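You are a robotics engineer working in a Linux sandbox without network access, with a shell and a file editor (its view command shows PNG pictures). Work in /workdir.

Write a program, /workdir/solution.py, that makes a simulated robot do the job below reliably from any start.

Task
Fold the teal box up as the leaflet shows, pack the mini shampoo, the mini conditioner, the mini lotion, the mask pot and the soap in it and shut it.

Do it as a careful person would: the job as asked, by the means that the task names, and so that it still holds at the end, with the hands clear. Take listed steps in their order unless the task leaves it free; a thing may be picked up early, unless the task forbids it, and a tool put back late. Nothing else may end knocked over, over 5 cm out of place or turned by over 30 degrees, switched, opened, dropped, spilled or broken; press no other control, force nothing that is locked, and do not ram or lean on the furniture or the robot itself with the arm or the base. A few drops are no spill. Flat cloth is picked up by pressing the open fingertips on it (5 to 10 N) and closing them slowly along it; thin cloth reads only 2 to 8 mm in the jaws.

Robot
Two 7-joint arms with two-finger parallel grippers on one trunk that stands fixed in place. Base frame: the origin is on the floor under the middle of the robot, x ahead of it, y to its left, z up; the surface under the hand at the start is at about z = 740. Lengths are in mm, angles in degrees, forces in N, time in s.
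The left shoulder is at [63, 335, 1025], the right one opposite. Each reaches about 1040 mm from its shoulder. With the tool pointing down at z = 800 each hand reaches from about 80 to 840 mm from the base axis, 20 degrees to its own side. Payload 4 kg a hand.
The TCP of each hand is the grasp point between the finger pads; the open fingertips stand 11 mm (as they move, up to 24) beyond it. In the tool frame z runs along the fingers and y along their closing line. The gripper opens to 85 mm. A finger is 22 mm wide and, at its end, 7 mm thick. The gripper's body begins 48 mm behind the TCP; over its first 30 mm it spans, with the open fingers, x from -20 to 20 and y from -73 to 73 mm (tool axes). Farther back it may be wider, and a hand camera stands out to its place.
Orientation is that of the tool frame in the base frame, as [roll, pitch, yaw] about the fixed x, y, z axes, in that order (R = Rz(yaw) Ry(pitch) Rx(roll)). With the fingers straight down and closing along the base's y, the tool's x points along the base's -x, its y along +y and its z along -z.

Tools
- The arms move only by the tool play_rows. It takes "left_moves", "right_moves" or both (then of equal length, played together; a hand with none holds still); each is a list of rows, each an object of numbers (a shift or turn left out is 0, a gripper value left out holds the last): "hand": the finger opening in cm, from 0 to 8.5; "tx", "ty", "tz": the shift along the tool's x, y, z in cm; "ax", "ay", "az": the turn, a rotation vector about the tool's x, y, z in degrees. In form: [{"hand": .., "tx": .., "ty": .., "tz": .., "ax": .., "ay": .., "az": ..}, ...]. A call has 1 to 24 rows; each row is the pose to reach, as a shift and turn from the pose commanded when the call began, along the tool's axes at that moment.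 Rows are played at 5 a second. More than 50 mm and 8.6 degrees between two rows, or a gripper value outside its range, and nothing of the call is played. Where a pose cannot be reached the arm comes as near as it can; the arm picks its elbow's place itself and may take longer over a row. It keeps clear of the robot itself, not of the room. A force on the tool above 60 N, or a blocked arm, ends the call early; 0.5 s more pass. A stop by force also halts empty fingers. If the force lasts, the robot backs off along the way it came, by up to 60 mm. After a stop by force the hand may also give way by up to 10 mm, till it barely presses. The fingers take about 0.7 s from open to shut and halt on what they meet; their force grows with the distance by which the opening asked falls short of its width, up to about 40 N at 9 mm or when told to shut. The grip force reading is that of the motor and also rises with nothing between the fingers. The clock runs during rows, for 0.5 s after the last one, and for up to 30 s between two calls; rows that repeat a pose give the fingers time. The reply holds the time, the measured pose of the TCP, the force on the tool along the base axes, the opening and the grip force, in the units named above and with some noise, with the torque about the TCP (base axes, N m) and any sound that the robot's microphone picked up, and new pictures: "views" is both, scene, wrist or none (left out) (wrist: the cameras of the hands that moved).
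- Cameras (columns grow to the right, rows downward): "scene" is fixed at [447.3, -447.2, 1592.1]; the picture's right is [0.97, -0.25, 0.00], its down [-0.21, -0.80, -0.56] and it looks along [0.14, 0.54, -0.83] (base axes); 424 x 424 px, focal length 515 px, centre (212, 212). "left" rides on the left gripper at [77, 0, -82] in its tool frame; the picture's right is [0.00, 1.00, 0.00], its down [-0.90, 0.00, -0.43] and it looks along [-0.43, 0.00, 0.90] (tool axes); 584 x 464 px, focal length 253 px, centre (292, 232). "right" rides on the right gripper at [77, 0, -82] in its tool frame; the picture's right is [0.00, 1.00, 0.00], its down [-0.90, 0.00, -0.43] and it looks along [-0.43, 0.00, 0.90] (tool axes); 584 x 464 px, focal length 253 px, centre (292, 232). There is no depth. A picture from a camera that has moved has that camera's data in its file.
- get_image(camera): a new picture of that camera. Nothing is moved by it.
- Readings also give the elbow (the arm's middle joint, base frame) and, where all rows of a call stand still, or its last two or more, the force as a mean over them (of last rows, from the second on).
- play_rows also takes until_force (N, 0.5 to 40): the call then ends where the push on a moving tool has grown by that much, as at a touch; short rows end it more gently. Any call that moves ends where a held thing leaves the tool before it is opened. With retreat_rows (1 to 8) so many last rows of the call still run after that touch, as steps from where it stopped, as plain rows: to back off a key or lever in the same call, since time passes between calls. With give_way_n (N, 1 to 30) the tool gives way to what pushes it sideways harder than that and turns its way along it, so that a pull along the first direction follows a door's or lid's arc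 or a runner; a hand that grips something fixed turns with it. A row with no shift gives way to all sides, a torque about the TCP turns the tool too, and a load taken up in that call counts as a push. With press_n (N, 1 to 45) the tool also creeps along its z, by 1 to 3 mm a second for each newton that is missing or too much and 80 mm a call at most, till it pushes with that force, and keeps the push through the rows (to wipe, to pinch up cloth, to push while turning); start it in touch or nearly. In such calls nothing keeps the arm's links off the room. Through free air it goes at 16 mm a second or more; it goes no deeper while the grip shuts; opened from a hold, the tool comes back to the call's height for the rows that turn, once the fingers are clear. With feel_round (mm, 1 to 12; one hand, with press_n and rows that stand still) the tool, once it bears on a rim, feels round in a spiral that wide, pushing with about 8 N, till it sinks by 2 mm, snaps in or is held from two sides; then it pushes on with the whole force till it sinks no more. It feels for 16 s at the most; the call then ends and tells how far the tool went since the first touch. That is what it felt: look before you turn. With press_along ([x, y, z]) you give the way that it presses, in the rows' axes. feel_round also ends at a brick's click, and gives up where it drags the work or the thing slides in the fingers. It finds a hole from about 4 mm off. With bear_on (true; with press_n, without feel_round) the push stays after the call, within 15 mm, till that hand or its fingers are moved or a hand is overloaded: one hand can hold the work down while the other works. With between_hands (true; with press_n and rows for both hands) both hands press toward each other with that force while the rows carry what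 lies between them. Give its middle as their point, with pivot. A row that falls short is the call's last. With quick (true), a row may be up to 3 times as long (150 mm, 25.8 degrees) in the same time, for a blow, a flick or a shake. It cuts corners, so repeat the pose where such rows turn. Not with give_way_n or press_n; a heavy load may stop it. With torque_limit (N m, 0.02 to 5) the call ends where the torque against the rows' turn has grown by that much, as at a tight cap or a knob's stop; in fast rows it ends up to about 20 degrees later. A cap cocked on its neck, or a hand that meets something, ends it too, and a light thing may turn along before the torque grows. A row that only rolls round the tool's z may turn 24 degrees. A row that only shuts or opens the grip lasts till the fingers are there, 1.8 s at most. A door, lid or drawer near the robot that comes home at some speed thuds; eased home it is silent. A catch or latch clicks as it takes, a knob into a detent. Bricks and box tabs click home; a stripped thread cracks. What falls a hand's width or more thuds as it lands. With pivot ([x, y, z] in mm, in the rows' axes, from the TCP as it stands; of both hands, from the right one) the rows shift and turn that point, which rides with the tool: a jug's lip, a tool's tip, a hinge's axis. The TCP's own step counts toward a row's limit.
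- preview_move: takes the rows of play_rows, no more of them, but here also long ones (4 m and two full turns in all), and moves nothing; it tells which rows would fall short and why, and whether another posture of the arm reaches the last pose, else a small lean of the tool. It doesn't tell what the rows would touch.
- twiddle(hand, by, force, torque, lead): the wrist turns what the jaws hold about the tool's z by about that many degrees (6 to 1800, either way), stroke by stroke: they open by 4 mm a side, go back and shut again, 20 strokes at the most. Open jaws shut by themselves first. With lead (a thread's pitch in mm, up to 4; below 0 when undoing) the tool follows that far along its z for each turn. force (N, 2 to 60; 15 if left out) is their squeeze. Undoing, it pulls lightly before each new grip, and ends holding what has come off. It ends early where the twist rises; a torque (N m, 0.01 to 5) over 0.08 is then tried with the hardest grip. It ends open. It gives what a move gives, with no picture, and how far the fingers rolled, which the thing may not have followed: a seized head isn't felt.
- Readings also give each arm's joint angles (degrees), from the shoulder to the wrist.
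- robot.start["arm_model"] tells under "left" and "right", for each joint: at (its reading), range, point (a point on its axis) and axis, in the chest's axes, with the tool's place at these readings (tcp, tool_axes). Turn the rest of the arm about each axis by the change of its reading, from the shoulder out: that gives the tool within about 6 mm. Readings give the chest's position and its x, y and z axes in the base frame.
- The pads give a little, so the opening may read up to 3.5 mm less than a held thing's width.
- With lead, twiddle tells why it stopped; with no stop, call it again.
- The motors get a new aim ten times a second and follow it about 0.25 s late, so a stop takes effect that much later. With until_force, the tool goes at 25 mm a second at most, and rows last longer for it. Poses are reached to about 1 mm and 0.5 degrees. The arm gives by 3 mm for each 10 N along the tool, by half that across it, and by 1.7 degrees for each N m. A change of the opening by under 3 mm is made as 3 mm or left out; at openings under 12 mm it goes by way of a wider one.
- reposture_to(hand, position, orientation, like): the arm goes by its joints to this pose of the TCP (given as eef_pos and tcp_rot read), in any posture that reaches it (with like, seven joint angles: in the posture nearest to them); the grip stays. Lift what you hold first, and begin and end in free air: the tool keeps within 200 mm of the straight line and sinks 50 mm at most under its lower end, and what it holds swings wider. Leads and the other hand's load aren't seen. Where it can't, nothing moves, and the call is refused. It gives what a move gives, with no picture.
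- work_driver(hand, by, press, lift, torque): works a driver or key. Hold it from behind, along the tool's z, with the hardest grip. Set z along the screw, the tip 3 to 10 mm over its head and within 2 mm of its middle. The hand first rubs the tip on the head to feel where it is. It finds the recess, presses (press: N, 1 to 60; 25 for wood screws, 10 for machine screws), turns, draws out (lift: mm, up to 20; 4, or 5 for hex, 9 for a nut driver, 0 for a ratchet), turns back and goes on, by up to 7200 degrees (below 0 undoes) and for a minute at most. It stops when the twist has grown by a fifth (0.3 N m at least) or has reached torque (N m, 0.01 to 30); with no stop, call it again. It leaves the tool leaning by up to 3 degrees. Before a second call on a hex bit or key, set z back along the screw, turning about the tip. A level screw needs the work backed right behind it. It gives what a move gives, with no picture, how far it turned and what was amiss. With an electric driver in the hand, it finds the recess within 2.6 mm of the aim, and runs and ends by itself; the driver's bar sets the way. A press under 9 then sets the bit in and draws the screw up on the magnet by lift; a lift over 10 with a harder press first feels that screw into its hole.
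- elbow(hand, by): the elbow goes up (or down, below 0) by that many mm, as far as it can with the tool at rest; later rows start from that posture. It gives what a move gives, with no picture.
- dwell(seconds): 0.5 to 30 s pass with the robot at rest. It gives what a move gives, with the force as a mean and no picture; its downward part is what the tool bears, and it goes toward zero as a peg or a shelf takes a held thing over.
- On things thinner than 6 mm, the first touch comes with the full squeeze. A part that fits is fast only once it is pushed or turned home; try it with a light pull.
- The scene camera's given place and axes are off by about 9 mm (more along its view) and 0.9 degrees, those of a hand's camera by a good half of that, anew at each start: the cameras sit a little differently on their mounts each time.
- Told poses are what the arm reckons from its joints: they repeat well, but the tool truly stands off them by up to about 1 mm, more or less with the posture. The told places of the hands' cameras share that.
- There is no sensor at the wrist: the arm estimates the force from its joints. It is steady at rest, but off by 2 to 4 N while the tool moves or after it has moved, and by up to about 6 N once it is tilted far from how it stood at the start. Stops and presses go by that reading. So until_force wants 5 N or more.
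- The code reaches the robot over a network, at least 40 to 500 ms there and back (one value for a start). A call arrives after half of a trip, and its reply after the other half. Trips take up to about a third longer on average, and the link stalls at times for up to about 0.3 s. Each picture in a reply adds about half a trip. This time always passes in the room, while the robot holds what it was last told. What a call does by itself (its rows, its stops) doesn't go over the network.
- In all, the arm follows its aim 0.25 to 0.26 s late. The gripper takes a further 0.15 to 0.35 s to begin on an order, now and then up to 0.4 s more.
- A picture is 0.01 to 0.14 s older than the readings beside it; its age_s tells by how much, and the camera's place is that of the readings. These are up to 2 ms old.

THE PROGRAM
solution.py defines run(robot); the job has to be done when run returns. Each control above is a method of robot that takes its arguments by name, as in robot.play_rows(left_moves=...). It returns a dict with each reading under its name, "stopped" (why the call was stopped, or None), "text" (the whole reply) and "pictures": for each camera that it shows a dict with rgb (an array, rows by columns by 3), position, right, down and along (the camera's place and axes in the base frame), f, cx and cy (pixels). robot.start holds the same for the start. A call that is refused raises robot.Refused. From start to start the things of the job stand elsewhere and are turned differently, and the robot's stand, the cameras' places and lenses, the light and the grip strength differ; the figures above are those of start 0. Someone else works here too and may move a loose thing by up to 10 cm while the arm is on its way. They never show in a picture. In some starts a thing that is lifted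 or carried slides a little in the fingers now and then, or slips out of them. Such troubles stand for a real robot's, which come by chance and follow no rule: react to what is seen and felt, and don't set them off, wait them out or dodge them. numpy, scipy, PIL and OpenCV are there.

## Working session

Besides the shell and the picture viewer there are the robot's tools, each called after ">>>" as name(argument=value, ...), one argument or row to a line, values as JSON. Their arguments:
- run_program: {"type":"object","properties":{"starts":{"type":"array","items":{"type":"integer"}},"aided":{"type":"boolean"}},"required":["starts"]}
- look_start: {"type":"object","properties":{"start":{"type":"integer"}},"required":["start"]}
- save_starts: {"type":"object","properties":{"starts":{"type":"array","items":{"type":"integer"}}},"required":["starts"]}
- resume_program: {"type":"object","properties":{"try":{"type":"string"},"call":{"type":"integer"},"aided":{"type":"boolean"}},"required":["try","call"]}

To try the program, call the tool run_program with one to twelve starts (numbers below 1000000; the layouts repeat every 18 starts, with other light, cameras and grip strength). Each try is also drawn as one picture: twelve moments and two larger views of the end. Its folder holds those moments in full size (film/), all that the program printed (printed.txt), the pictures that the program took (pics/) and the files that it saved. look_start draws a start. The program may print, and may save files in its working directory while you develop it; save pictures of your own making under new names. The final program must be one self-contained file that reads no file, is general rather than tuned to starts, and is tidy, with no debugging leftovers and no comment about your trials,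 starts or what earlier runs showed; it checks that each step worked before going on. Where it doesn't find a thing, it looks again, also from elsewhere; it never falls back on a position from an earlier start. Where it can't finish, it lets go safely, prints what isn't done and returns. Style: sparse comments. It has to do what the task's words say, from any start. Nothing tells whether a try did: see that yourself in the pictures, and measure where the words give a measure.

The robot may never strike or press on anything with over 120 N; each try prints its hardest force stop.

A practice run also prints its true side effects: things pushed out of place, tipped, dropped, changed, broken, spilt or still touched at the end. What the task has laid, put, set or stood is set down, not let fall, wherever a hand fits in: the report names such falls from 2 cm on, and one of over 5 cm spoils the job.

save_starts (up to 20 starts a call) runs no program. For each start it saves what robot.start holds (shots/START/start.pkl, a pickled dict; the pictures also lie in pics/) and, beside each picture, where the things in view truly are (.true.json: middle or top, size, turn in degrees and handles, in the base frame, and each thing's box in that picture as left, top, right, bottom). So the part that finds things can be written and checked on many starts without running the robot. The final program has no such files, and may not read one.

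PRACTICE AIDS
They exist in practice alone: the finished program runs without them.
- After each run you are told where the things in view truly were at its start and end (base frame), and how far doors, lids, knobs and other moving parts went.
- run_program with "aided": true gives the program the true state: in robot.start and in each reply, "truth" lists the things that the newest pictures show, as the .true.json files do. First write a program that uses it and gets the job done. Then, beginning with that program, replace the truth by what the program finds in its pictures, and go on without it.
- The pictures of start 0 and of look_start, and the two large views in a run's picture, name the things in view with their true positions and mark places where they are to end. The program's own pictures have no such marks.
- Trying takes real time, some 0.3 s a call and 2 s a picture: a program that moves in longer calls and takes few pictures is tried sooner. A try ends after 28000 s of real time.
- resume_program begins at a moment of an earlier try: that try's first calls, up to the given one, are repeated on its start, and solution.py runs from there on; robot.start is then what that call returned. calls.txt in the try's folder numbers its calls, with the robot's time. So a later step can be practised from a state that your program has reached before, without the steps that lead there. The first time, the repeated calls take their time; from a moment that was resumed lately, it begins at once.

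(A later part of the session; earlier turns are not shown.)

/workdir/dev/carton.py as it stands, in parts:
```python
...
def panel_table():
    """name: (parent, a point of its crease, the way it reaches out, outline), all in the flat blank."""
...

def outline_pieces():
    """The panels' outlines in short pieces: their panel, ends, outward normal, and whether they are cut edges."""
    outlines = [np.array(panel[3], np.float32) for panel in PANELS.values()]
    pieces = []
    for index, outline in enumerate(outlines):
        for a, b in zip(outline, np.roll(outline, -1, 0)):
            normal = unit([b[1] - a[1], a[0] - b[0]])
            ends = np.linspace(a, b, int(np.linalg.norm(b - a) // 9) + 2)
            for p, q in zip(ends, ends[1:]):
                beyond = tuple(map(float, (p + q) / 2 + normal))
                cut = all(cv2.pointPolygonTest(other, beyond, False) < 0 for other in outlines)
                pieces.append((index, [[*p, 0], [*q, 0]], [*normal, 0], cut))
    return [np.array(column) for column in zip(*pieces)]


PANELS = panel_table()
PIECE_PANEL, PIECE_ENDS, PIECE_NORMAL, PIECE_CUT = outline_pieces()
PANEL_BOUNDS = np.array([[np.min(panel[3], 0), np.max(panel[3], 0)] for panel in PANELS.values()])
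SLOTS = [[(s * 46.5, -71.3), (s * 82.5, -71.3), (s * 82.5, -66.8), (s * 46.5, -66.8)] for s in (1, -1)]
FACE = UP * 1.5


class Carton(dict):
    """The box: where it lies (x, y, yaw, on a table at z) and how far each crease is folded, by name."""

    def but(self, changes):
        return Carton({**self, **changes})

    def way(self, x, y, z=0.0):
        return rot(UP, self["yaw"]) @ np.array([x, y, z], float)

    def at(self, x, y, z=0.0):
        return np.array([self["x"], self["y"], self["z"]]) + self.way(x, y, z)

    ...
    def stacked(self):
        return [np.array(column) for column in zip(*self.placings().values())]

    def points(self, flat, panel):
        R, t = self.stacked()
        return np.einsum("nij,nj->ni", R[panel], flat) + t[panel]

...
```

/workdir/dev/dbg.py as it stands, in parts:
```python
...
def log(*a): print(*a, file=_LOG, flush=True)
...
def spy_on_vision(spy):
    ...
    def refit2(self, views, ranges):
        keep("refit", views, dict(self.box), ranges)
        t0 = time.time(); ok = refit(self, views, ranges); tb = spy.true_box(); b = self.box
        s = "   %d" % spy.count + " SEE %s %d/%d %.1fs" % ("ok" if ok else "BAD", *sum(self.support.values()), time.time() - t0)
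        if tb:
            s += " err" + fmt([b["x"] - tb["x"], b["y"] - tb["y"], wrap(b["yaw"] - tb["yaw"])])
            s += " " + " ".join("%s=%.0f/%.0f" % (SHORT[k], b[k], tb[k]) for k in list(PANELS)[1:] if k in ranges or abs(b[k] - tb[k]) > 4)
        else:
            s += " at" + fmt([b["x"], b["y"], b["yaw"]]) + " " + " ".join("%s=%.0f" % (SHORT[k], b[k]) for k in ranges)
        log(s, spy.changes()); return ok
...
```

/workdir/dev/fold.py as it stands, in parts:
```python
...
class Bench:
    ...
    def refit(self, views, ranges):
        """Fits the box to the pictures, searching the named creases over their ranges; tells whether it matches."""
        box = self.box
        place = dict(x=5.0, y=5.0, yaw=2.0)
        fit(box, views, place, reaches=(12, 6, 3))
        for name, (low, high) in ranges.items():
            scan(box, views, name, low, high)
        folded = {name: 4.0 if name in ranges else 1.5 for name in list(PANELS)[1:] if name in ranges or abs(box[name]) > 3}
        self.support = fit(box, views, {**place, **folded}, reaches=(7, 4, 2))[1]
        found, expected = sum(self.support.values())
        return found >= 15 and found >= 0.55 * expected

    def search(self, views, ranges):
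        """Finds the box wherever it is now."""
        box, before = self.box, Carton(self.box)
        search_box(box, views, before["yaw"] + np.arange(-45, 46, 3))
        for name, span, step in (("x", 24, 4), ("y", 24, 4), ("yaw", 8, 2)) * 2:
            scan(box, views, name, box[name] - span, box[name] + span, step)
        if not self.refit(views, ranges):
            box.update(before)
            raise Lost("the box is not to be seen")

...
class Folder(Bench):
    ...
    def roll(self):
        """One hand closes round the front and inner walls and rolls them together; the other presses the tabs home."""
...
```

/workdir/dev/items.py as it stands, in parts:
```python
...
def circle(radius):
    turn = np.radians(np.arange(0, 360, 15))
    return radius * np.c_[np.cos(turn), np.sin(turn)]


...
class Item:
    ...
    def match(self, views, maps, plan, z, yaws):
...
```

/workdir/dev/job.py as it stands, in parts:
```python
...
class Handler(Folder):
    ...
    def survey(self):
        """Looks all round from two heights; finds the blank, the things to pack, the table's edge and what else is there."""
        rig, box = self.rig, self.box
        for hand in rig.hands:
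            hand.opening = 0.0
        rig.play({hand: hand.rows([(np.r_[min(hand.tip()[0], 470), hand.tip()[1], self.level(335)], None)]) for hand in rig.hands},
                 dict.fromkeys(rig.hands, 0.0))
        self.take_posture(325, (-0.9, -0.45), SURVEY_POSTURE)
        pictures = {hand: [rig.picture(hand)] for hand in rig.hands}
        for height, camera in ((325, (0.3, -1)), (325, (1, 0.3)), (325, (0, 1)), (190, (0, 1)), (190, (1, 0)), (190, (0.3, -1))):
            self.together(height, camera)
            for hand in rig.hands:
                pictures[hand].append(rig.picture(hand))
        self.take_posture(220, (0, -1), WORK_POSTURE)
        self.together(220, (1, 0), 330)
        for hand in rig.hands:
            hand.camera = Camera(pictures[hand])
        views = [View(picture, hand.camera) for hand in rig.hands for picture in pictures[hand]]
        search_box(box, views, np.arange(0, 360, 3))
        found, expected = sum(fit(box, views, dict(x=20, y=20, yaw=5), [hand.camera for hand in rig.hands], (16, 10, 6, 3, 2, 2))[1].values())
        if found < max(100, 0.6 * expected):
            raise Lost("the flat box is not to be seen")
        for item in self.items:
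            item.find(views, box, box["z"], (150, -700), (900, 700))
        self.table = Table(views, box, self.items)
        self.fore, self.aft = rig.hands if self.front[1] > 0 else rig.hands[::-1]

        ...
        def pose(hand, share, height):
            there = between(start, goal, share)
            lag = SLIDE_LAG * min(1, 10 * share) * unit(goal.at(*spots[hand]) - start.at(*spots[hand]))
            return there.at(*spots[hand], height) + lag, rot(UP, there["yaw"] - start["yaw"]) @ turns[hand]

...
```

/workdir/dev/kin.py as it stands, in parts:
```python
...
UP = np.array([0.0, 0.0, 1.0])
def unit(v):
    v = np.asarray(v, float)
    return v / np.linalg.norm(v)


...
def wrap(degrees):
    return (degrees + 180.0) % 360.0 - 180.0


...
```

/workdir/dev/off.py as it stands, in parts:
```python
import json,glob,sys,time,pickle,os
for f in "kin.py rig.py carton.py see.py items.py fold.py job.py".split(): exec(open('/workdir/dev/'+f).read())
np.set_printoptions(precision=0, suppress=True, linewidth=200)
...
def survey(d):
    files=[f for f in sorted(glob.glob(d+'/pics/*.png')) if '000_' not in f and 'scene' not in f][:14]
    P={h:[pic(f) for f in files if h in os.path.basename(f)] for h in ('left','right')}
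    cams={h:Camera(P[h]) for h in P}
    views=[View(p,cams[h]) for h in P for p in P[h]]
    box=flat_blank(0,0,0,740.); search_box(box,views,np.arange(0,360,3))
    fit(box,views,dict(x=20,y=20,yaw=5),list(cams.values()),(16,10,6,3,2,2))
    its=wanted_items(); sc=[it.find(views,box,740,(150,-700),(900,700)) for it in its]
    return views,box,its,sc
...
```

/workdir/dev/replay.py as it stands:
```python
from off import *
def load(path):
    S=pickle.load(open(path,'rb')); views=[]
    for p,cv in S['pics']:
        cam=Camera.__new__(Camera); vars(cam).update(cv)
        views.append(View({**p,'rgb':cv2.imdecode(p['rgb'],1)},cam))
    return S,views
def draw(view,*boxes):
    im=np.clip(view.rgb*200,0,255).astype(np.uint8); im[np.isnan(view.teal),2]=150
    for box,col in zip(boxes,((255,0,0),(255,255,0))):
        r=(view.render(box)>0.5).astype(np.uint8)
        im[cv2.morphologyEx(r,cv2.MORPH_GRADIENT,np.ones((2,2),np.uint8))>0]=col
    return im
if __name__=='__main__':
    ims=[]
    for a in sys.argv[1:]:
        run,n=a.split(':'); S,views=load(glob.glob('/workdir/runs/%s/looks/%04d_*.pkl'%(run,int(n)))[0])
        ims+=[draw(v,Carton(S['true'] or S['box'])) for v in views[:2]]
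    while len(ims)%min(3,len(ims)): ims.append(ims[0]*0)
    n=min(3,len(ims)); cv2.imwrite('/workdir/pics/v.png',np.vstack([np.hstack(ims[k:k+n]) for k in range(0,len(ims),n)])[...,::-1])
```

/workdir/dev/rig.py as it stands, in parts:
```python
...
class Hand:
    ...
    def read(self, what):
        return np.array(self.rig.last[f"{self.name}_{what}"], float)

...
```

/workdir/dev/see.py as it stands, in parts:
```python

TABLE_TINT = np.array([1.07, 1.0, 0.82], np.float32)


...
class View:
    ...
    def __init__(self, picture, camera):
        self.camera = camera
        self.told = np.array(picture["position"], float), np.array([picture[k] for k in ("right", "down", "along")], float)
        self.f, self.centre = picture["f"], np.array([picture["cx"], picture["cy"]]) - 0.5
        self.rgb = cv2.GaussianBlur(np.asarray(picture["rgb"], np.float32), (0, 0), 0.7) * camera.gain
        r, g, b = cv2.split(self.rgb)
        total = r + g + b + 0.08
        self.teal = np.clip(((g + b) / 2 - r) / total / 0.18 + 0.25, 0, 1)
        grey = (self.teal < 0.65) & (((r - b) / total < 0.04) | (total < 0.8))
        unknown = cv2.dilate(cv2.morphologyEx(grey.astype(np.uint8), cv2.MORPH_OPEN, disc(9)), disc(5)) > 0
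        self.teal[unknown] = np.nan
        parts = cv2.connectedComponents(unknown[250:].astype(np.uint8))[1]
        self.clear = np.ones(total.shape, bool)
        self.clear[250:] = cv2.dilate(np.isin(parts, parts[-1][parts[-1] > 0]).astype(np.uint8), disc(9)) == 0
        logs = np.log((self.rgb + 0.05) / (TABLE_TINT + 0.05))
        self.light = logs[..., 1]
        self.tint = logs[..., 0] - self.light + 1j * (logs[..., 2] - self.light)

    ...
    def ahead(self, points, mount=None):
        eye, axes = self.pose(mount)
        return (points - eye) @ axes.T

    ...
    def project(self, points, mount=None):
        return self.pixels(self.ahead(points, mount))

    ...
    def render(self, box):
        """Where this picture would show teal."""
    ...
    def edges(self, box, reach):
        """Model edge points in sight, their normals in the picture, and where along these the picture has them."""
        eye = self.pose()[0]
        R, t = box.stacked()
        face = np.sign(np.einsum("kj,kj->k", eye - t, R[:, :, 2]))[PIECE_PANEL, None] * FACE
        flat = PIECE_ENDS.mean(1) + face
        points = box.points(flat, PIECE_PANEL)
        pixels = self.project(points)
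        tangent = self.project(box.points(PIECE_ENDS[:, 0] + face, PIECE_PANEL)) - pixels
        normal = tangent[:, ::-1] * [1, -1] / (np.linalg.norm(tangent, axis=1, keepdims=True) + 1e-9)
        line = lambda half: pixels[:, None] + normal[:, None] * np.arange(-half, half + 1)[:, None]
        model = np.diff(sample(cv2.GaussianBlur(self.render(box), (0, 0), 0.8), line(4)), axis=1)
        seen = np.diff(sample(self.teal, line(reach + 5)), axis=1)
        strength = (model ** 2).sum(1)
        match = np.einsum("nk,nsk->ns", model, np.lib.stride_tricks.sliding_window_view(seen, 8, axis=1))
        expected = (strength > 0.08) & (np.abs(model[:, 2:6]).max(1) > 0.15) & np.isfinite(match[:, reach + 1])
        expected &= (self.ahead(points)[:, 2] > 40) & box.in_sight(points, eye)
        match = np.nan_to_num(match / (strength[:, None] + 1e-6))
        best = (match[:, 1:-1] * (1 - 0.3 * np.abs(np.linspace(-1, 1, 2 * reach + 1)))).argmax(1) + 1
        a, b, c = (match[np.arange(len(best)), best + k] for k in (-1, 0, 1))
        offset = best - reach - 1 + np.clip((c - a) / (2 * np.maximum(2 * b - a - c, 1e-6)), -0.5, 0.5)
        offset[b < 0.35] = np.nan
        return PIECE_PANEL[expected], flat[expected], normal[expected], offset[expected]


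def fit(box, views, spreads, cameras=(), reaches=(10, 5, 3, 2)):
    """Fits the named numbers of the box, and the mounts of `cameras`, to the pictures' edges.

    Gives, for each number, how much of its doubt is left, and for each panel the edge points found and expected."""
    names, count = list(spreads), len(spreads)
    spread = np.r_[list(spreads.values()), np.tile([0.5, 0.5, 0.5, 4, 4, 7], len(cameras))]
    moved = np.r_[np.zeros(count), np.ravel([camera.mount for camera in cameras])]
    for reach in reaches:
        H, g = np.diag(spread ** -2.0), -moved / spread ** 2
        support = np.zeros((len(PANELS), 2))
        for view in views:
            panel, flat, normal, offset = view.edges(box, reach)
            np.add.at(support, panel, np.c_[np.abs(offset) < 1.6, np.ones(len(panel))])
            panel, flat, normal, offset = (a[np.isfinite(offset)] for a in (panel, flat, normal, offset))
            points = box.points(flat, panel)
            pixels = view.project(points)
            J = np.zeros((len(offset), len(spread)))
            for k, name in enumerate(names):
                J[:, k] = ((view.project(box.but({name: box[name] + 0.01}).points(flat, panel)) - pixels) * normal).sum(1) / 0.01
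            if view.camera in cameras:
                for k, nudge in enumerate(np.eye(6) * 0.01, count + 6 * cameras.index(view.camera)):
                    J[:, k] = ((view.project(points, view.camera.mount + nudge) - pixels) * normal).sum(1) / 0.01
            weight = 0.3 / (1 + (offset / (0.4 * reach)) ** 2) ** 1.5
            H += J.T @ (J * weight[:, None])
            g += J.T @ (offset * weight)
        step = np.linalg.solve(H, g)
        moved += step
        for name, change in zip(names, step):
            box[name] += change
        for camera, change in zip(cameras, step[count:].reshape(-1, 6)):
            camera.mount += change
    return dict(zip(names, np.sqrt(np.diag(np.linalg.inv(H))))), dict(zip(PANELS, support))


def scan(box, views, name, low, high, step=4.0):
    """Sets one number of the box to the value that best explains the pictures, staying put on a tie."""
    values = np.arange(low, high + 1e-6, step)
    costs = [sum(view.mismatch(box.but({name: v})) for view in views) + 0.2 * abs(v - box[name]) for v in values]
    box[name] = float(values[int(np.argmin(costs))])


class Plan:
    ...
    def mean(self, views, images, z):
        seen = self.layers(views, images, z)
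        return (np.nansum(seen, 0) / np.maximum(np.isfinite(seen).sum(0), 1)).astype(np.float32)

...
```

View /workdir/pics/v.png

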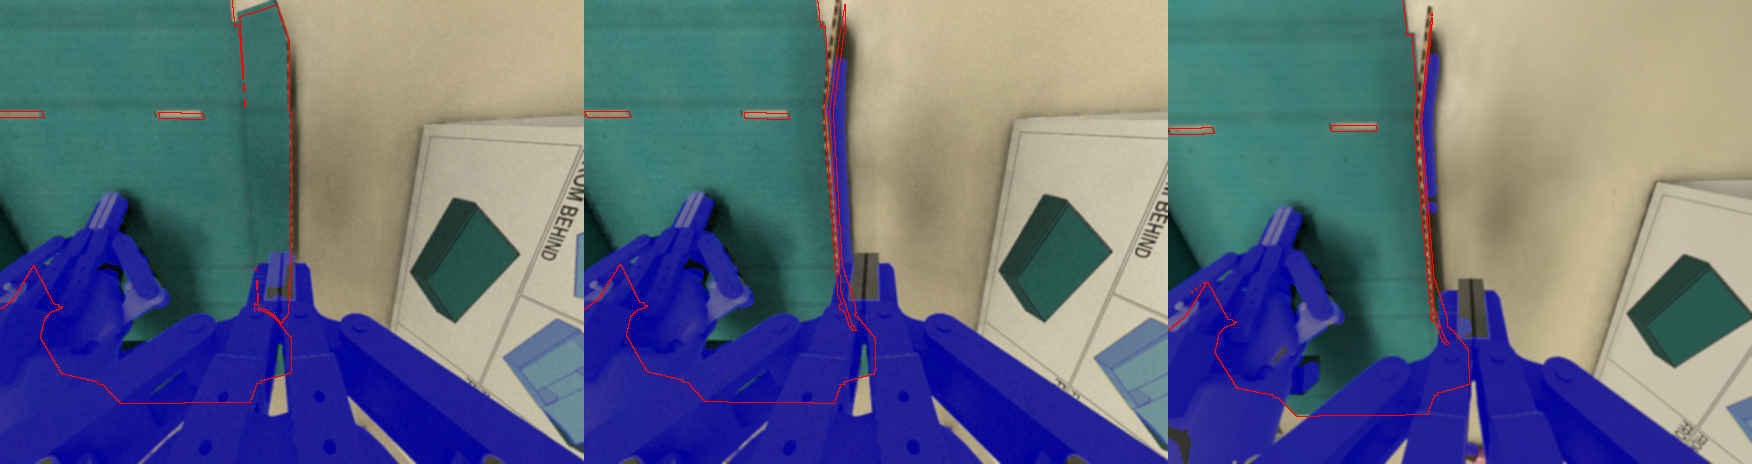

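```bash
cd /workdir/dev; cat > t9.py <<'EOF'
from replay import *
import re
class B(Bench):
    def __init__(s): pass
rows=[]
for path in sorted(sum([glob.glob('/workdir/runs/%s*/looks/*refit.pkl'%a) for a in sys.argv[1:] if a[0]!='-'],[])):
    S,views=load(path)
    if not S['true']: continue
    run=path.split('/')[3]; n=int(os.path.basename(path)[:4])
    lines=open('/workdir/runs/%s/log.txt'%run).read().split('\n')
    prev=[l for l in lines if re.match(r'\d+ t',l) and int(l.split()[0])<=n][-1]
    b=B(); b.box=Carton(S['box']); b.holder=bool(re.search(r' [lr]\([^)]*\)F\([-\d]+,[-\d]+,[34]\d\)',prev))
    ok=b.refit(views,S['what']); t=S['true']; e=[b.box['x']-t['x'],b.box['y']-t['y'],wrap(b.box['yaw']-t['yaw'])]
    ea={k:b.box[k]-t[k] for k in S['what']}
    f,x=sum(b.support.values()); rows.append(e+[max(map(abs,ea.values()),default=0),f/max(x,1)])
    if not ok or max(map(abs,e))>3 or rows[-1][3]>6 or f<0.7*x or '-v' in sys.argv: print(run,n,'H'*b.holder,ok,'%d/%d'%(f,x),np.round(e,1).tolist(),{''.join(w[0] for w in k.split()):'%.0f/%.0f'%(b.box[k],t[k]) for k,v in ea.items() if abs(v)>3})
rows=np.array(rows); print(len(rows),'rms',np.sqrt((rows[:,:4]**2).mean(0)).round(2).tolist(),'share',rows[:,4].mean().round(3))
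EOF
python3 t9.py 057
python3 - <<'EOF'
s=open('carton.py').read()
old=s[s.index("def outline_pieces"):s.index("class Carton")]
new='''def outline_pieces():
    """The outlines of panels and slots in short pieces: their panel, ends, outward normal, and whether they are the blank's cut edge."""
    outlines = [np.array(panel[3], np.float32) for panel in PANELS.values()]
    pieces = []
    for index, outline in [*enumerate(outlines), *((0, np.array(slot)) for slot in SLOTS)]:
        for a, b in zip(outline, np.roll(outline, -1, 0)):
            normal = unit([b[1] - a[1], a[0] - b[0]])
            ends = np.linspace(a, b, int(np.linalg.norm(b - a) // 9) + 2)
            for p, q in zip(ends, ends[1:]):
                beyond = tuple(map(float, (p + q) / 2 + normal))
                cut = all(cv2.pointPolygonTest(other, beyond, False) < 0 for other in outlines)
                pieces.append((index, [[*p, 0], [*q, 0]], [*normal, 0], cut))
    return [np.array(column) for column in zip(*pieces)]


def carried_by(names):
    """For each panel, whether it moves with one of the named creases."""
    moved = set(names)
    for name, (parent, *_) in PANELS.items():
        if parent in moved:
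            moved.add(name)
    return np.array([name in moved for name in PANELS])


PANELS = panel_table()
SLOTS = [[(s * 46.5, -71.3), (s * 82.5, -71.3), (s * 82.5, -66.8), (s * 46.5, -66.8)] for s in (1, -1)]
PIECE_PANEL, PIECE_ENDS, PIECE_NORMAL, PIECE_CUT = outline_pieces()
PANEL_BOUNDS = np.array([[np.min(panel[3], 0), np.max(panel[3], 0)] for panel in PANELS.values()])
FACE = UP * 1.5


'''
open('carton.py','w').write(s.replace(old,new))
s=open('see.py').read()
s=s.replace('''def fit(box, views, spreads, cameras=(), reaches=(10, 5, 3, 2)):
    """Fits the named numbers of the box, and the mounts of `cameras`, to the pictures' edges.

    Gives, for each number, how much of its doubt is left, and for each panel the edge points found and expected."""''','''def fit(box, views, spreads, reaches, cameras=(), doubtful=()):
    """Fits the named numbers of the box, and the mounts of `cameras`, to the edges of the panels that are not in doubt.

    Gives the number of edge points found and expected."""''')
s=s.replace("support = np.zeros((len(PANELS), 2))","support = np.zeros(2)")
s=s.replace('''            np.add.at(support, panel, np.c_[np.abs(offset) < 1.6, np.ones(len(panel))])
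            panel, flat, normal, offset = (a[np.isfinite(offset)] for a in (panel, flat, normal, offset))
''','''            support += np.sum(np.abs(offset) < 1.6), len(offset)
            used = np.isfinite(offset) & ~carried_by(doubtful)[panel]
            panel, flat, normal, offset = (a[used] for a in (panel, flat, normal, offset))
''')
s=s.replace("    return dict(zip(names, np.sqrt(np.diag(np.linalg.inv(H))))), dict(zip(PANELS, support))","    return support")
open('see.py','w').write(s)
s=open('fold.py').read()
old=s[s.index("        place = dict(x=5.0"):s.index("    def search(self")]
new='''        place = dict(x=2.0, y=2.0, yaw=0.8) if self.holder else dict(x=5.0, y=5.0, yaw=2.0)
        fit(box, views, place, (8, 4) if self.holder else (12, 6, 3), doubtful=ranges)
        for name, (low, high) in ranges.items():
            scan(box, views, name, low, high)
        folded = {name: 4.0 if name in ranges else 1.5 for name in list(PANELS)[1:] if name in ranges or abs(box[name]) > 3}
        found, expected = self.support = fit(box, views, {**place, **folded}, (7, 4, 2))
        return found >= (8 if self.holder else 15) and found >= 0.55 * expected

'''
open('fold.py','w').write(s.replace(old,new))
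s=open('job.py').read()
s=s.replace("sum(fit(box, views, dict(x=20, y=20, yaw=5), [hand.camera for hand in rig.hands], (16, 10, 6, 3, 2, 2))[1].values())","fit(box, views, dict(x=20, y=20, yaw=5), (16, 10, 6, 3, 2, 2), [hand.camera for hand in rig.hands])")
open('job.py','w').write(s)
EOF
sed -i 's/f,x=sum(b.support.values())/f,x=b.support/' t9.py; sed -i 's/\*sum(self.support.values())/*self.support/' dbg.py; sed -i 's/list(cams.values()),(16,10,6,3,2,2))/(16,10,6,3,2,2),list(cams.values()))/' off.py; python3 t9.py 057
```

```text
057_start10 110 H False 27/55 [-1.9, 1.6, -0.5] {'ls': '31/38'}
057_start10 118 H True 36/47 [-3.3, 1.5, -2.5] {'ls': '80/85', 'lfe': '0/-16', 'lbe': '2/-16'}
057_start10 124 H True 83/84 [-1.2, 0.5, -0.7] {'lbe': '-28/-37'}
057_start10 158  True 166/244 [0.7, 0.1, -0.1] {}
057_start10 173 H True 78/125 [2.4, 0.1, 0.2] {}
057_start10 260  True 177/283 [0.6, 0.9, 0.3] {}
057_start11 107 H True 84/92 [1.8, -0.2, -0.1] {'lbe': '-12/-35'}
057_start11 113 H True 80/85 [1.1, -0.5, -0.3] {'lbe': '-16/-42'}
057_start11 130 H True 41/59 [-0.8, 1.1, -0.1] {}
057_start11 140 H True 75/95 [-3.0, -3.8, 0.5] {'rs': '80/83', 'rfe': '-4/-12', 'rbe': '-4/-12'}
057_start11 147 H True 89/99 [-2.1, -1.4, 0.7] {'rbe': '-20/-34'}
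057_start11 154  True 205/310 [0.1, -0.1, 0.2] {}
057_start11 184  True 166/250 [-0.5, 0.4, 0.0] {}
057_start11 282  True 172/297 [-0.3, -0.4, 0.1] {}
057_start11 400  True 193/285 [-0.2, -0.7, -0.0] {}
057_start11 435  True 152/203 [-0.7, 3.1, 0.1] {}
057_start11 486  True 163/198 [-0.4, 3.3, -0.1] {}
057_start11 504  True 128/169 [-1.7, 3.9, -0.3] {}
057_start11 514  True 152/183 [-0.1, 3.5, 0.4] {}
057_start11 528  True 130/152 [-0.1, 3.5, -0.3] {}
057_start11 560  True 126/193 [0.3, 4.2, -0.5] {}
057_start14 79  True 169/256 [0.7, 0.5, -0.4] {}
057_start14 99 H True 33/50 [2.5, 1.9, -0.4] {'rs': '25/30'}
057_start14 107 H True 79/91 [3.4, 1.6, 0.1] {'rs': '86/90', 'rbe': '-8/-38'}
057_start14 113 H True 74/85 [2.6, 1.7, 0.1] {'rs': '92/95', 'rbe': '-12/-43'}
057_start14 140 H True 37/61 [0.6, 1.7, -0.3] {'lfe': '-16/-11'}
057_start14 177 H True 46/80 [-0.0, 0.6, -0.2] {}
057_start14 206 H True 81/116 [2.6, 0.8, -0.2] {}
057_start14 223 H True 72/124 [-1.3, 0.1, 0.3] {}
057_start14 229  True 160/257 [0.2, -0.3, 0.1] {}
057_start5 126 H False 24/44 [-6.9, 2.6, 0.1] {'ls': '28/41'}
057_start5 171 H False 11/15 [1.5, -0.8, 1.0] {'lbe': '-4/-12'}
057_start5 206 H False 7/13 [2.5, -0.3, 1.7] {}
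057_start5 242 H False 8/15 [2.7, -0.1, 1.6] {}
146 rms [1.36, 1.27, 0.48, 5.48] share 0.839
057_start10 118 H True 34/47 [0.1, 0.4, -0.4] {'lbe': '-24/-16'}
057_start10 124 H True 104/107 [-1.2, 0.2, -0.5] {'lbe': '-28/-37'}
057_start10 158  True 190/291 [0.7, 0.1, -0.1] {}
057_start10 173 H True 89/132 [1.7, 0.2, 0.0] {}
057_start10 260  True 177/283 [0.6, 0.9, 0.3] {}
057_start11 107 H True 108/114 [1.8, 0.2, 0.1] {'lbe': '-12/-35'}
057_start11 113 H True 103/109 [1.1, 0.2, 0.0] {'lbe': '-12/-42'}
057_start11 140 H False 46/102 [-0.4, 0.4, 0.2] {'rfe': '-40/-12', 'rbe': '-20/-12'}
057_start11 147 H True 114/123 [-2.0, 0.5, 0.3] {'rbe': '-20/-34'}
057_start11 154  True 230/338 [-0.0, -0.0, 0.2] {}
057_start11 184  True 190/298 [-0.5, 0.4, 0.0] {}
057_start11 282  True 172/297 [-0.3, -0.4, 0.1] {}
057_start11 435  True 152/204 [-0.7, 3.1, 0.1] {}
057_start11 486  True 163/198 [-0.4, 3.3, -0.1] {}
057_start11 504  True 128/170 [-1.7, 3.9, -0.3] {}
057_start11 514  True 152/183 [-0.1, 3.5, 0.4] {}
057_start11 528  True 130/152 [-0.1, 3.5, -0.3] {}
057_start11 560  True 135/198 [0.3, 4.0, -0.5] {}
057_start14 79  True 205/301 [0.6, 0.3, -0.4] {}
057_start14 107 H True 97/112 [3.5, 1.1, -0.2] {'rs': '86/90', 'rbe': '-8/-38'}
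057_start14 113 H True 93/105 [2.6, 1.4, -0.1] {'rs': '92/95', 'rbe': '-12/-43'}
057_start14 140 H True 51/79 [1.0, 1.4, -0.1] {'lfe': '-24/-11', 'lbe': '-8/-11'}
057_start14 177 H True 62/106 [0.2, 1.1, -0.1] {}
057_start14 223 H True 93/144 [-1.7, 0.9, 0.3] {}
057_start14 229  True 176/315 [-0.2, 0.7, 0.1] {}
057_start14 296 H True 89/116 [0.5, 0.0, 0.2] {'iw': '85/78'}
057_start5 103 H True 112/122 [1.3, 1.3, 0.7] {'rbe': '-28/-36'}
057_start5 109 H True 106/113 [1.8, 1.5, 0.8] {'rbe': '-28/-42'}
057_start5 171 H True 34/39 [0.4, 0.8, 0.6] {'lbe': '-4/-12'}
146 rms [1.07, 1.18, 0.38, 6.01] share 0.853
```

```bash
cd /workdir/dev; python3 replay.py 057_start14:229 057_start11:140 057_start14:107 057_start11:514
```

```text
(no output)
```

View /workdir/pics/v.png

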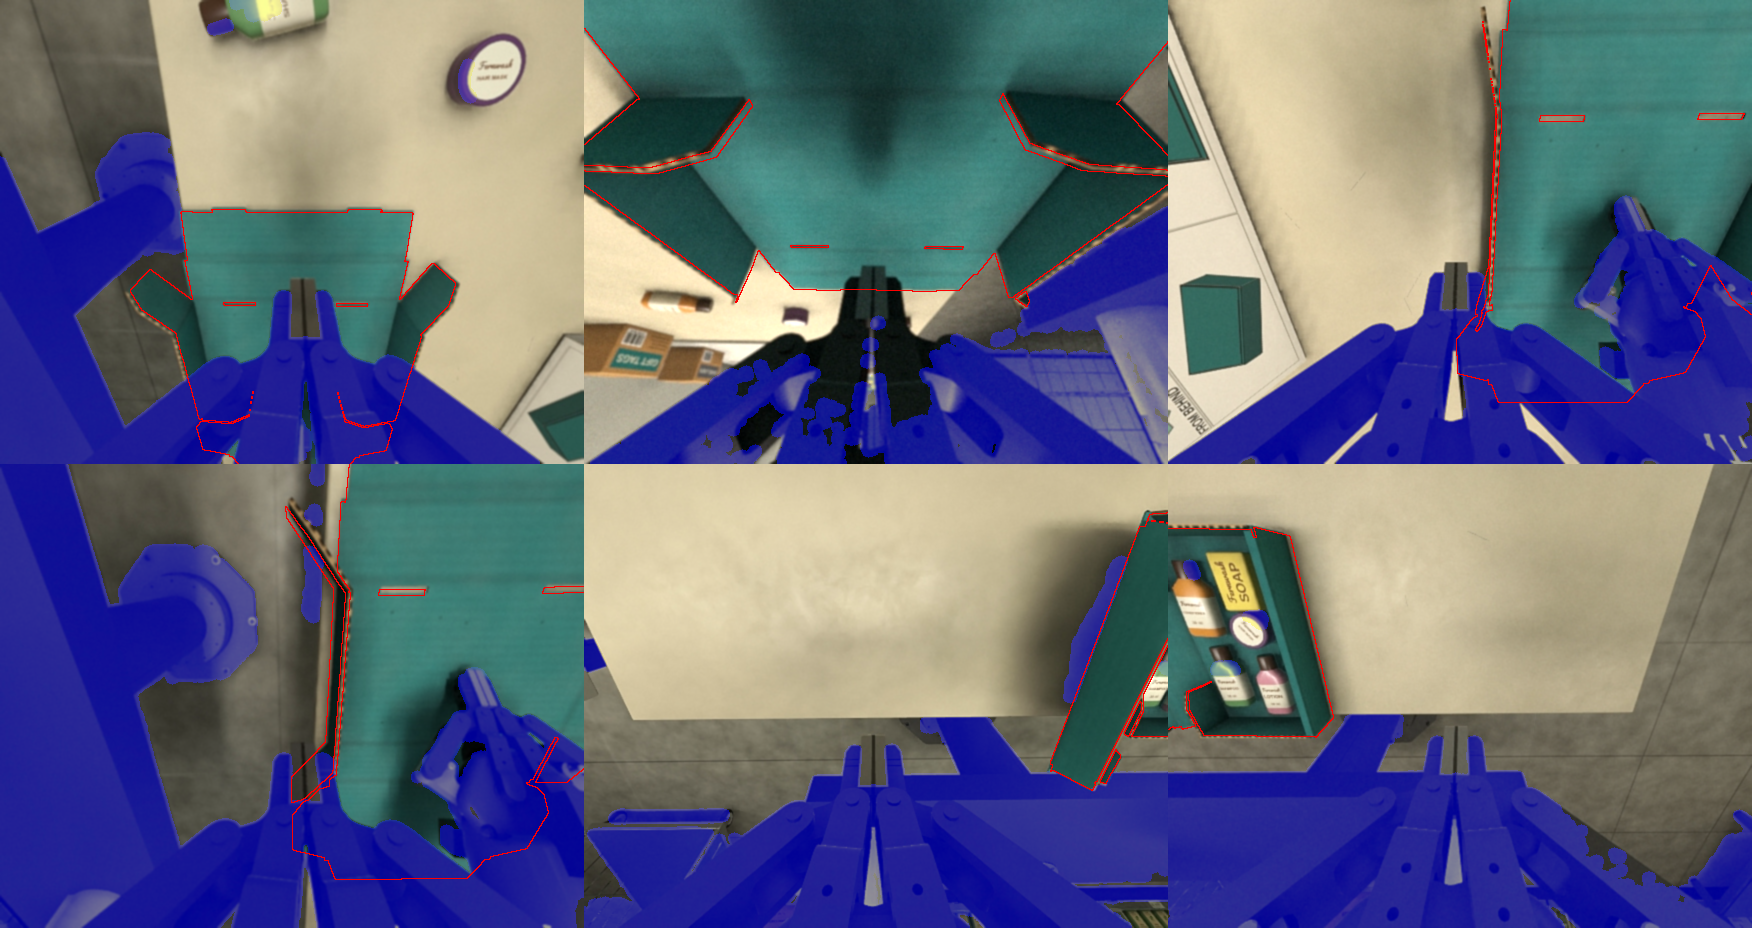

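```bash
cd /workdir/dev; cat > t10.py <<'EOF'
from replay import *
class B(Bench):
    def __init__(s): pass
ims=[]
for n,k,(x0,y0) in ((514,1,(0,40)),(528,0,(100,60)),(528,1,(100,60))):
    S,views=load('/workdir/runs/057_start11/looks/%04d_refit.pkl'%n)
    b=B(); b.box=Carton(S['box']); b.holder=None; b.refit(views,{})
    print({k:(round(b.box[k],1),round(S['true'][k],1)) for k in b.box})
    v=views[k]; im=cv2.resize(np.clip(v.rgb*260,0,255).astype(np.uint8),None,fx=3,fy=3,interpolation=cv2.INTER_CUBIC)
    for box,col in ((Carton(S['true']),(255,0,0)),(b.box,(255,255,0))):
        r=(cv2.resize(v.render(box),None,fx=3,fy=3)>0.5).astype(np.uint8); im[cv2.morphologyEx(r,cv2.MORPH_GRADIENT,np.ones((2,2),np.uint8))>0]=col
    ims.append(im)
cv2.imwrite('/workdir/pics/v.png',np.hstack([ims[0][120:900,:560],ims[2][120:900,200:1500]])[...,::-1])
EOF
python3 t10.py | cut -c1-700 | sed 's/np.float64//g'
```

```text
{'front wall': ((85.8), 89.4), 'wall top': ((89.8), 88.0), 'inner wall': ((90.0), 91.2), 'back wall': ((38.7), 38.7), 'lid': ((1.0), -0.2), 'lid flap': ((58.9), 61.7), 'right side': ((89.2), 89.2), 'right back ear': ((90.9), 87.7), 'right front ear': ((86.3), 89.6), 'right lid wing': ((89.6), 88.8), 'left side': ((89.4), 89.2), 'left back ear': ((89.2), 87.3), 'left front ear': ((87.5), 89.6), 'left lid wing': ((90.2), 90.0), 'x': ((443.9), 444.0), 'y': ((-67.5), -71.0), 'yaw': ((-0.6), -1.0), 'z': (740.0, 740.0)}
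{'front wall': ((85.9), 89.4), 'wall top': ((89.8), 88.3), 'inner wall': ((90.0), 90.9), 'back wall': ((38.6), 38.6), 'lid': ((1.0), -0.2), 'lid flap': ((58.9), 61.7), 'right side': ((88.7), 89.2), 'right back ear': ((90.9), 87.7), 'right front ear': ((86.3), 89.6), 'right lid wing': ((89.6), 88.8), 'left side': ((88.6), 89.2), 'left back ear': ((89.5), 87.3), 'left front ear': ((87.5), 89.6), 'left lid wing': ((90.2), 90.0), 'x': ((437.9), 438.0), 'y': ((-68.5), -72.0), 'yaw': ((-1.3), -1.0), 'z': (740.0, 740.0)}
{'front wall': ((85.9), 89.4), 'wall top': ((89.8), 88.3), 'inner wall': ((90.0), 90.9), 'back wall': ((38.6), 38.6), 'lid': ((1.0), -0.2), 'lid flap': ((58.9), 61.7), 'right side': ((88.7), 89.2), 'right back ear': ((90.9), 87.7), 'right front ear': ((86.3), 89.6), 'right lid wing': ((89.6), 88.8), 'left side': ((88.6), 89.2), 'left back ear': ((89.5), 87.3), 'left front ear': ((87.5), 89.6), 'left lid wing': ((90.2), 90.0), 'x': ((437.9), 438.0), 'y': ((-68.5), -72.0), 'yaw': ((-1.3), -1.0), 'z': (740.0, 740.0)}
```

View /workdir/pics/v.png

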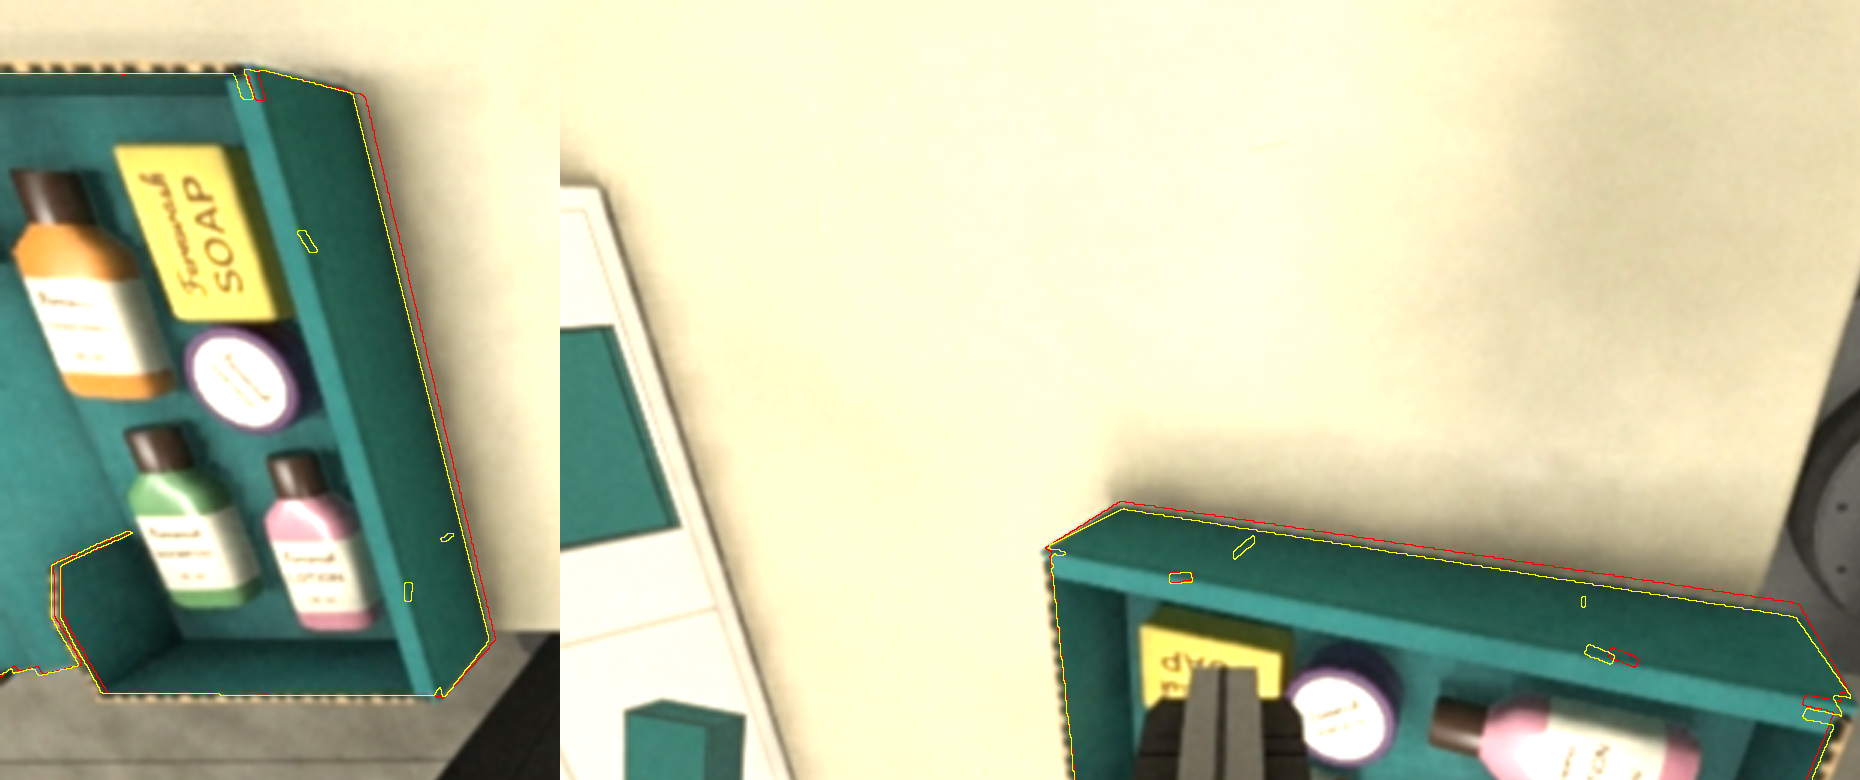

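```bash
cd /workdir/dev; cat > t11.py <<'EOF'
from replay import *
out={}
for path in sorted(glob.glob('/workdir/runs/057*/looks/*refit.pkl')):
    S,views=load(path)
    if not S['true']: continue
    t=Carton(S['true'])
    for v in views:
        panel,flat,normal,offset=v.edges(t,7)
        P=t.points(flat,panel); eye=v.pose()[0]; d=v.ahead(P)[:,2]
        R,_=t.stacked()
        for k,name in enumerate(PANELS):
            if name=='base' or t[name]<75 or PANELS[name][0]!='base': continue
            _,crease,o,_=PANELS[name]
            for kk in (k,0):
                m=(panel==kk)&(np.abs((flat[:,:2]-crease)@o)<0.5)&np.isfinite(offset)
                if m.sum()<4: continue
                w=t.way(*o); g=((v.project(P[m]+w)-v.project(P[m]))*normal[m]).sum(1)
                e=np.degrees(np.arctan2((eye-P[m].mean(0))@w,(eye-P[m].mean(0))[2]))
                print(path.split('/')[3],os.path.basename(path)[:4],name,kk==0,m.sum(),'view %.0f'%e,'dist %.0f'%d[m].mean(),'out %.1f'%np.median(offset[m]/g))
EOF
python3 t11.py | sort -k3,4 -k8,8n | awk 'NR%2' | head -60
```

```text
057_start11 0560 back wall False 20 view 47 dist 344 out -0.7
057_start10 0260 front wall False 26 view 15 dist 264 out -2.4
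057_start11 0282 front wall False 26 view 17 dist 267 out -2.7
057_start14 0336 front wall False 25 view 18 dist 259 out -2.4
057_start11 0528 front wall False 25 view 23 dist 269 out -3.6
057_start11 0560 front wall False 25 view 29 dist 353 out -4.6
057_start11 0514 front wall False 26 view 30 dist 332 out -4.0
057_start11 0415 front wall False 26 view 31 dist 331 out -3.6
057_start11 0435 front wall False 26 view 31 dist 331 out -3.6
057_start11 0486 front wall False 26 view 31 dist 331 out -3.4
057_start11 0400 front wall False 18 view 39 dist 298 out -3.7
057_start11 0161 left side False 8 view -2 dist 265 out -7.1
057_start14 0216 left side True 9 view -2 dist 256 out -0.3
057_start14 0252 left side True 10 view -2 dist 257 out 0.7
057_start10 0145 left side True 8 view -1 dist 260 out -0.6
057_start11 0167 left side True 9 view -1 dist 263 out 0.1
057_start11 0199 left side True 9 view -1 dist 264 out 0.1
057_start10 0124 left side False 17 view 7 dist 236 out -1.2
057_start14 0185 left side False 17 view 7 dist 232 out -0.0
057_start14 0140 left side True 7 view 8 dist 246 out -6.5
057_start14 0177 left side True 14 view 8 dist 237 out -3.5
057_start14 0191 left side False 17 view 8 dist 232 out -1.3
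057_start11 0107 left side False 17 view 9 dist 241 out -1.8
057_start11 0113 left side False 17 view 9 dist 241 out -1.3
057_start10 0136 right side False 8 view -2 dist 263 out 0.0
057_start10 0173 right side True 7 view -2 dist 258 out -0.9
057_start10 0173 right side False 7 view -1 dist 262 out -0.8
057_start14 0212 right side True 10 view -1 dist 255 out -0.9
057_start14 0236 right side True 10 view -1 dist 258 out -0.9
057_start14 0243 right side True 10 view -1 dist 257 out -1.6
057_start11 0140 right side False 8 view 7 dist 232 out -6.2
057_start11 0147 right side True 18 view 7 dist 240 out -2.0
057_start5 0109 right side False 17 view 7 dist 237 out -2.1
057_start5 0158 right side False 17 view 7 dist 236 out -1.8
057_start5 0201 right side False 17 view 7 dist 235 out -1.6
057_start5 0237 right side False 17 view 7 dist 235 out -1.7
057_start10 0093 right side False 17 view 8 dist 238 out -2.1
057_start14 0107 right side False 17 view 8 dist 232 out -3.4
057_start5 0103 right side True 18 view 8 dist 236 out -1.3
057_start11 0504 right side False 17 view 9 dist 177 out -2.0
057_start14 0113 right side True 18 view 9 dist 230 out -2.5
057_start14 0172 right side False 15 view 10 dist 234 out -3.2
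```

```bash
cd /workdir/dev; python3 - <<'EOF'
s=open('see.py').read()
s=s.replace('''        offset[b < 0.35] = np.nan
        return PIECE_PANEL[expected], flat[expected], normal[expected], offset[expected]''','''        offset[b < 0.35] = np.nan
        scale = self.f / np.maximum(self.ahead(points)[:, 2], 40)
        offset -= CREASE_ROUNDING * scale * np.sign(model.sum(1)) * (~PIECE_CUT & (face[:, 2] < 0))
        close = np.abs(offset) < np.maximum(1.6, 1.6 * scale)
        return PIECE_PANEL[expected], flat[expected], normal[expected], offset[expected], close[expected]''')
s=s.replace('''            panel, flat, normal, offset = view.edges(box, reach)
            support += np.sum(np.abs(offset) < 1.6), len(offset)''','''            panel, flat, normal, offset, close = view.edges(box, reach)
            support += close.sum(), len(close)''')
s=s.replace("TABLE_TINT = np.array([1.07, 1.0, 0.82], np.float32)","TABLE_TINT = np.array([1.07, 1.0, 0.82], np.float32)\nCREASE_ROUNDING = 2.3")
s=s.replace("grey = (self.teal < 0.65) & (((r - b) / total < 0.04) | (total < 0.8))","grey = (self.teal < 0.65) & (((r - b) / total < 0.04) | (total < 0.8)) | (total < DARK)")
s=s.replace("CREASE_ROUNDING = 2.3","CREASE_ROUNDING = 2.3\nDARK = 0.25")
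open('see.py','w').write(s)
EOF
python3 t9.py 057 | grep -v "[lr]be': '-[0-9]*/-[0-9]*'}"; python3 - <<'EOF'
import sys; sys.path.insert(0,'/workdir/dev')
from replay import *
S,views=load('/workdir/runs/057_start14/looks/0229_refit.pkl'); v=views[1]
for p in ((290,380),(230,400),(80,130),(100,220),(290,30)): print(p,(v.rgb[p[1],p[0]]*100).round(),v.teal[p[1],p[0]])
EOF
```

```text
057_start10 158  True 194/295 [0.7, -0.1, -0.0] {}
057_start10 173 H True 90/131 [1.5, 0.2, -0.0] {}
057_start10 260  True 194/284 [0.5, 0.8, 0.3] {}
057_start11 154  True 236/338 [-0.0, -0.0, 0.2] {}
057_start11 184  True 197/294 [-0.5, 0.8, -0.0] {}
057_start11 244 H True 88/112 [-0.3, 0.4, -0.2] {'iw': '85/78'}
057_start11 282  True 195/294 [-0.2, -0.2, 0.2] {}
057_start11 415  False 93/194 [-0.4, 1.0, 0.2] {}
057_start11 454  False 68/124 [-2.2, 1.4, -0.3] {}
057_start11 504  True 132/174 [-0.9, 3.5, -0.3] {}
057_start14 79  True 208/301 [0.6, 0.3, -0.4] {}
057_start14 177 H False 49/104 [0.4, 1.1, -0.1] {}
057_start14 206 H True 93/135 [2.3, 1.6, -0.1] {}
057_start14 223 H True 92/143 [-1.8, 1.0, 0.3] {}
057_start14 229  True 185/314 [-0.3, 0.8, 0.1] {}
057_start14 296 H True 71/117 [0.4, 0.3, 0.3] {'iw': '85/78'}
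146 rms [0.92, 1.02, 0.37, 6.04] share 0.836
(290, 380) [58. 59. 60.] nan
(230, 400) [ 7. 11.  9.] 0.6458298
(80, 130) [ 7. 26. 23.] 1.0
(100, 220) [16. 38. 35.] 1.0
(290, 30) [11. 28. 27.] 1.0
```

```bash
cd /workdir/dev; cat > t10.py <<'EOF'
from replay import *
class B(Bench):
    def __init__(s): pass
ims=[]
for a in sys.argv[1:]:
    run,n,*ks=a.split(':')
    S,views=load('/workdir/runs/%s/looks/%04d_refit.pkl'%(run,int(n)))
    b=B(); b.box=Carton(S['box']); b.holder=len(views)==1; b.refit(views,S['what'])
    print(a,b.support,{''.join(w[0] for w in k.split()):'%.0f/%.0f'%(b.box[k],S['true'][k]) for k in b.box if abs(b.box[k]-S['true'][k])>2})
    for k in ks or range(len(views)):
        v=views[int(k)]; im=draw(v)
        panel,flat,normal,offset,close=v.edges(b.box,2)
        for p,o,c in zip(v.project(b.box.points(flat,panel)),offset,close): cv2.circle(im,tuple(np.int32(p+.5)),2,(0,255,0) if c else (255,0,0) if np.isnan(o) else (255,255,0),-1)
        ims.append(im)
while len(ims)%min(3,len(ims)): ims.append(ims[0]*0)
n=min(3,len(ims)); cv2.imwrite('/workdir/pics/v.png',np.vstack([np.hstack(ims[k:k+n]) for k in range(0,len(ims),n)])[...,::-1])
EOF
python3 t10.py 057_start11:415 057_start14:177 057_start14:229:1 057_start14:296 057_start14:223
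```

```text
057_start11:415 [ 93. 194.] {'rfe': '86/90', 'lfe': '87/90'}
057_start14:177 [ 49. 104.] {'rs': '92/95', 'lfe': '-14/-11', 'y': '181/-179'}
057_start14:229:1 [185. 314.] {'rbe': '82/85', 'ls': '90/83', 'y': '182/-178'}
057_start14:296 [ 71. 117.] {'iw': '85/78', 'rbe': '82/85', 'rfe': '87/89', 'y': '182/-178'}
057_start14:223 [ 92. 143.] {'ls': '91/83', 'y': '182/-178'}
```

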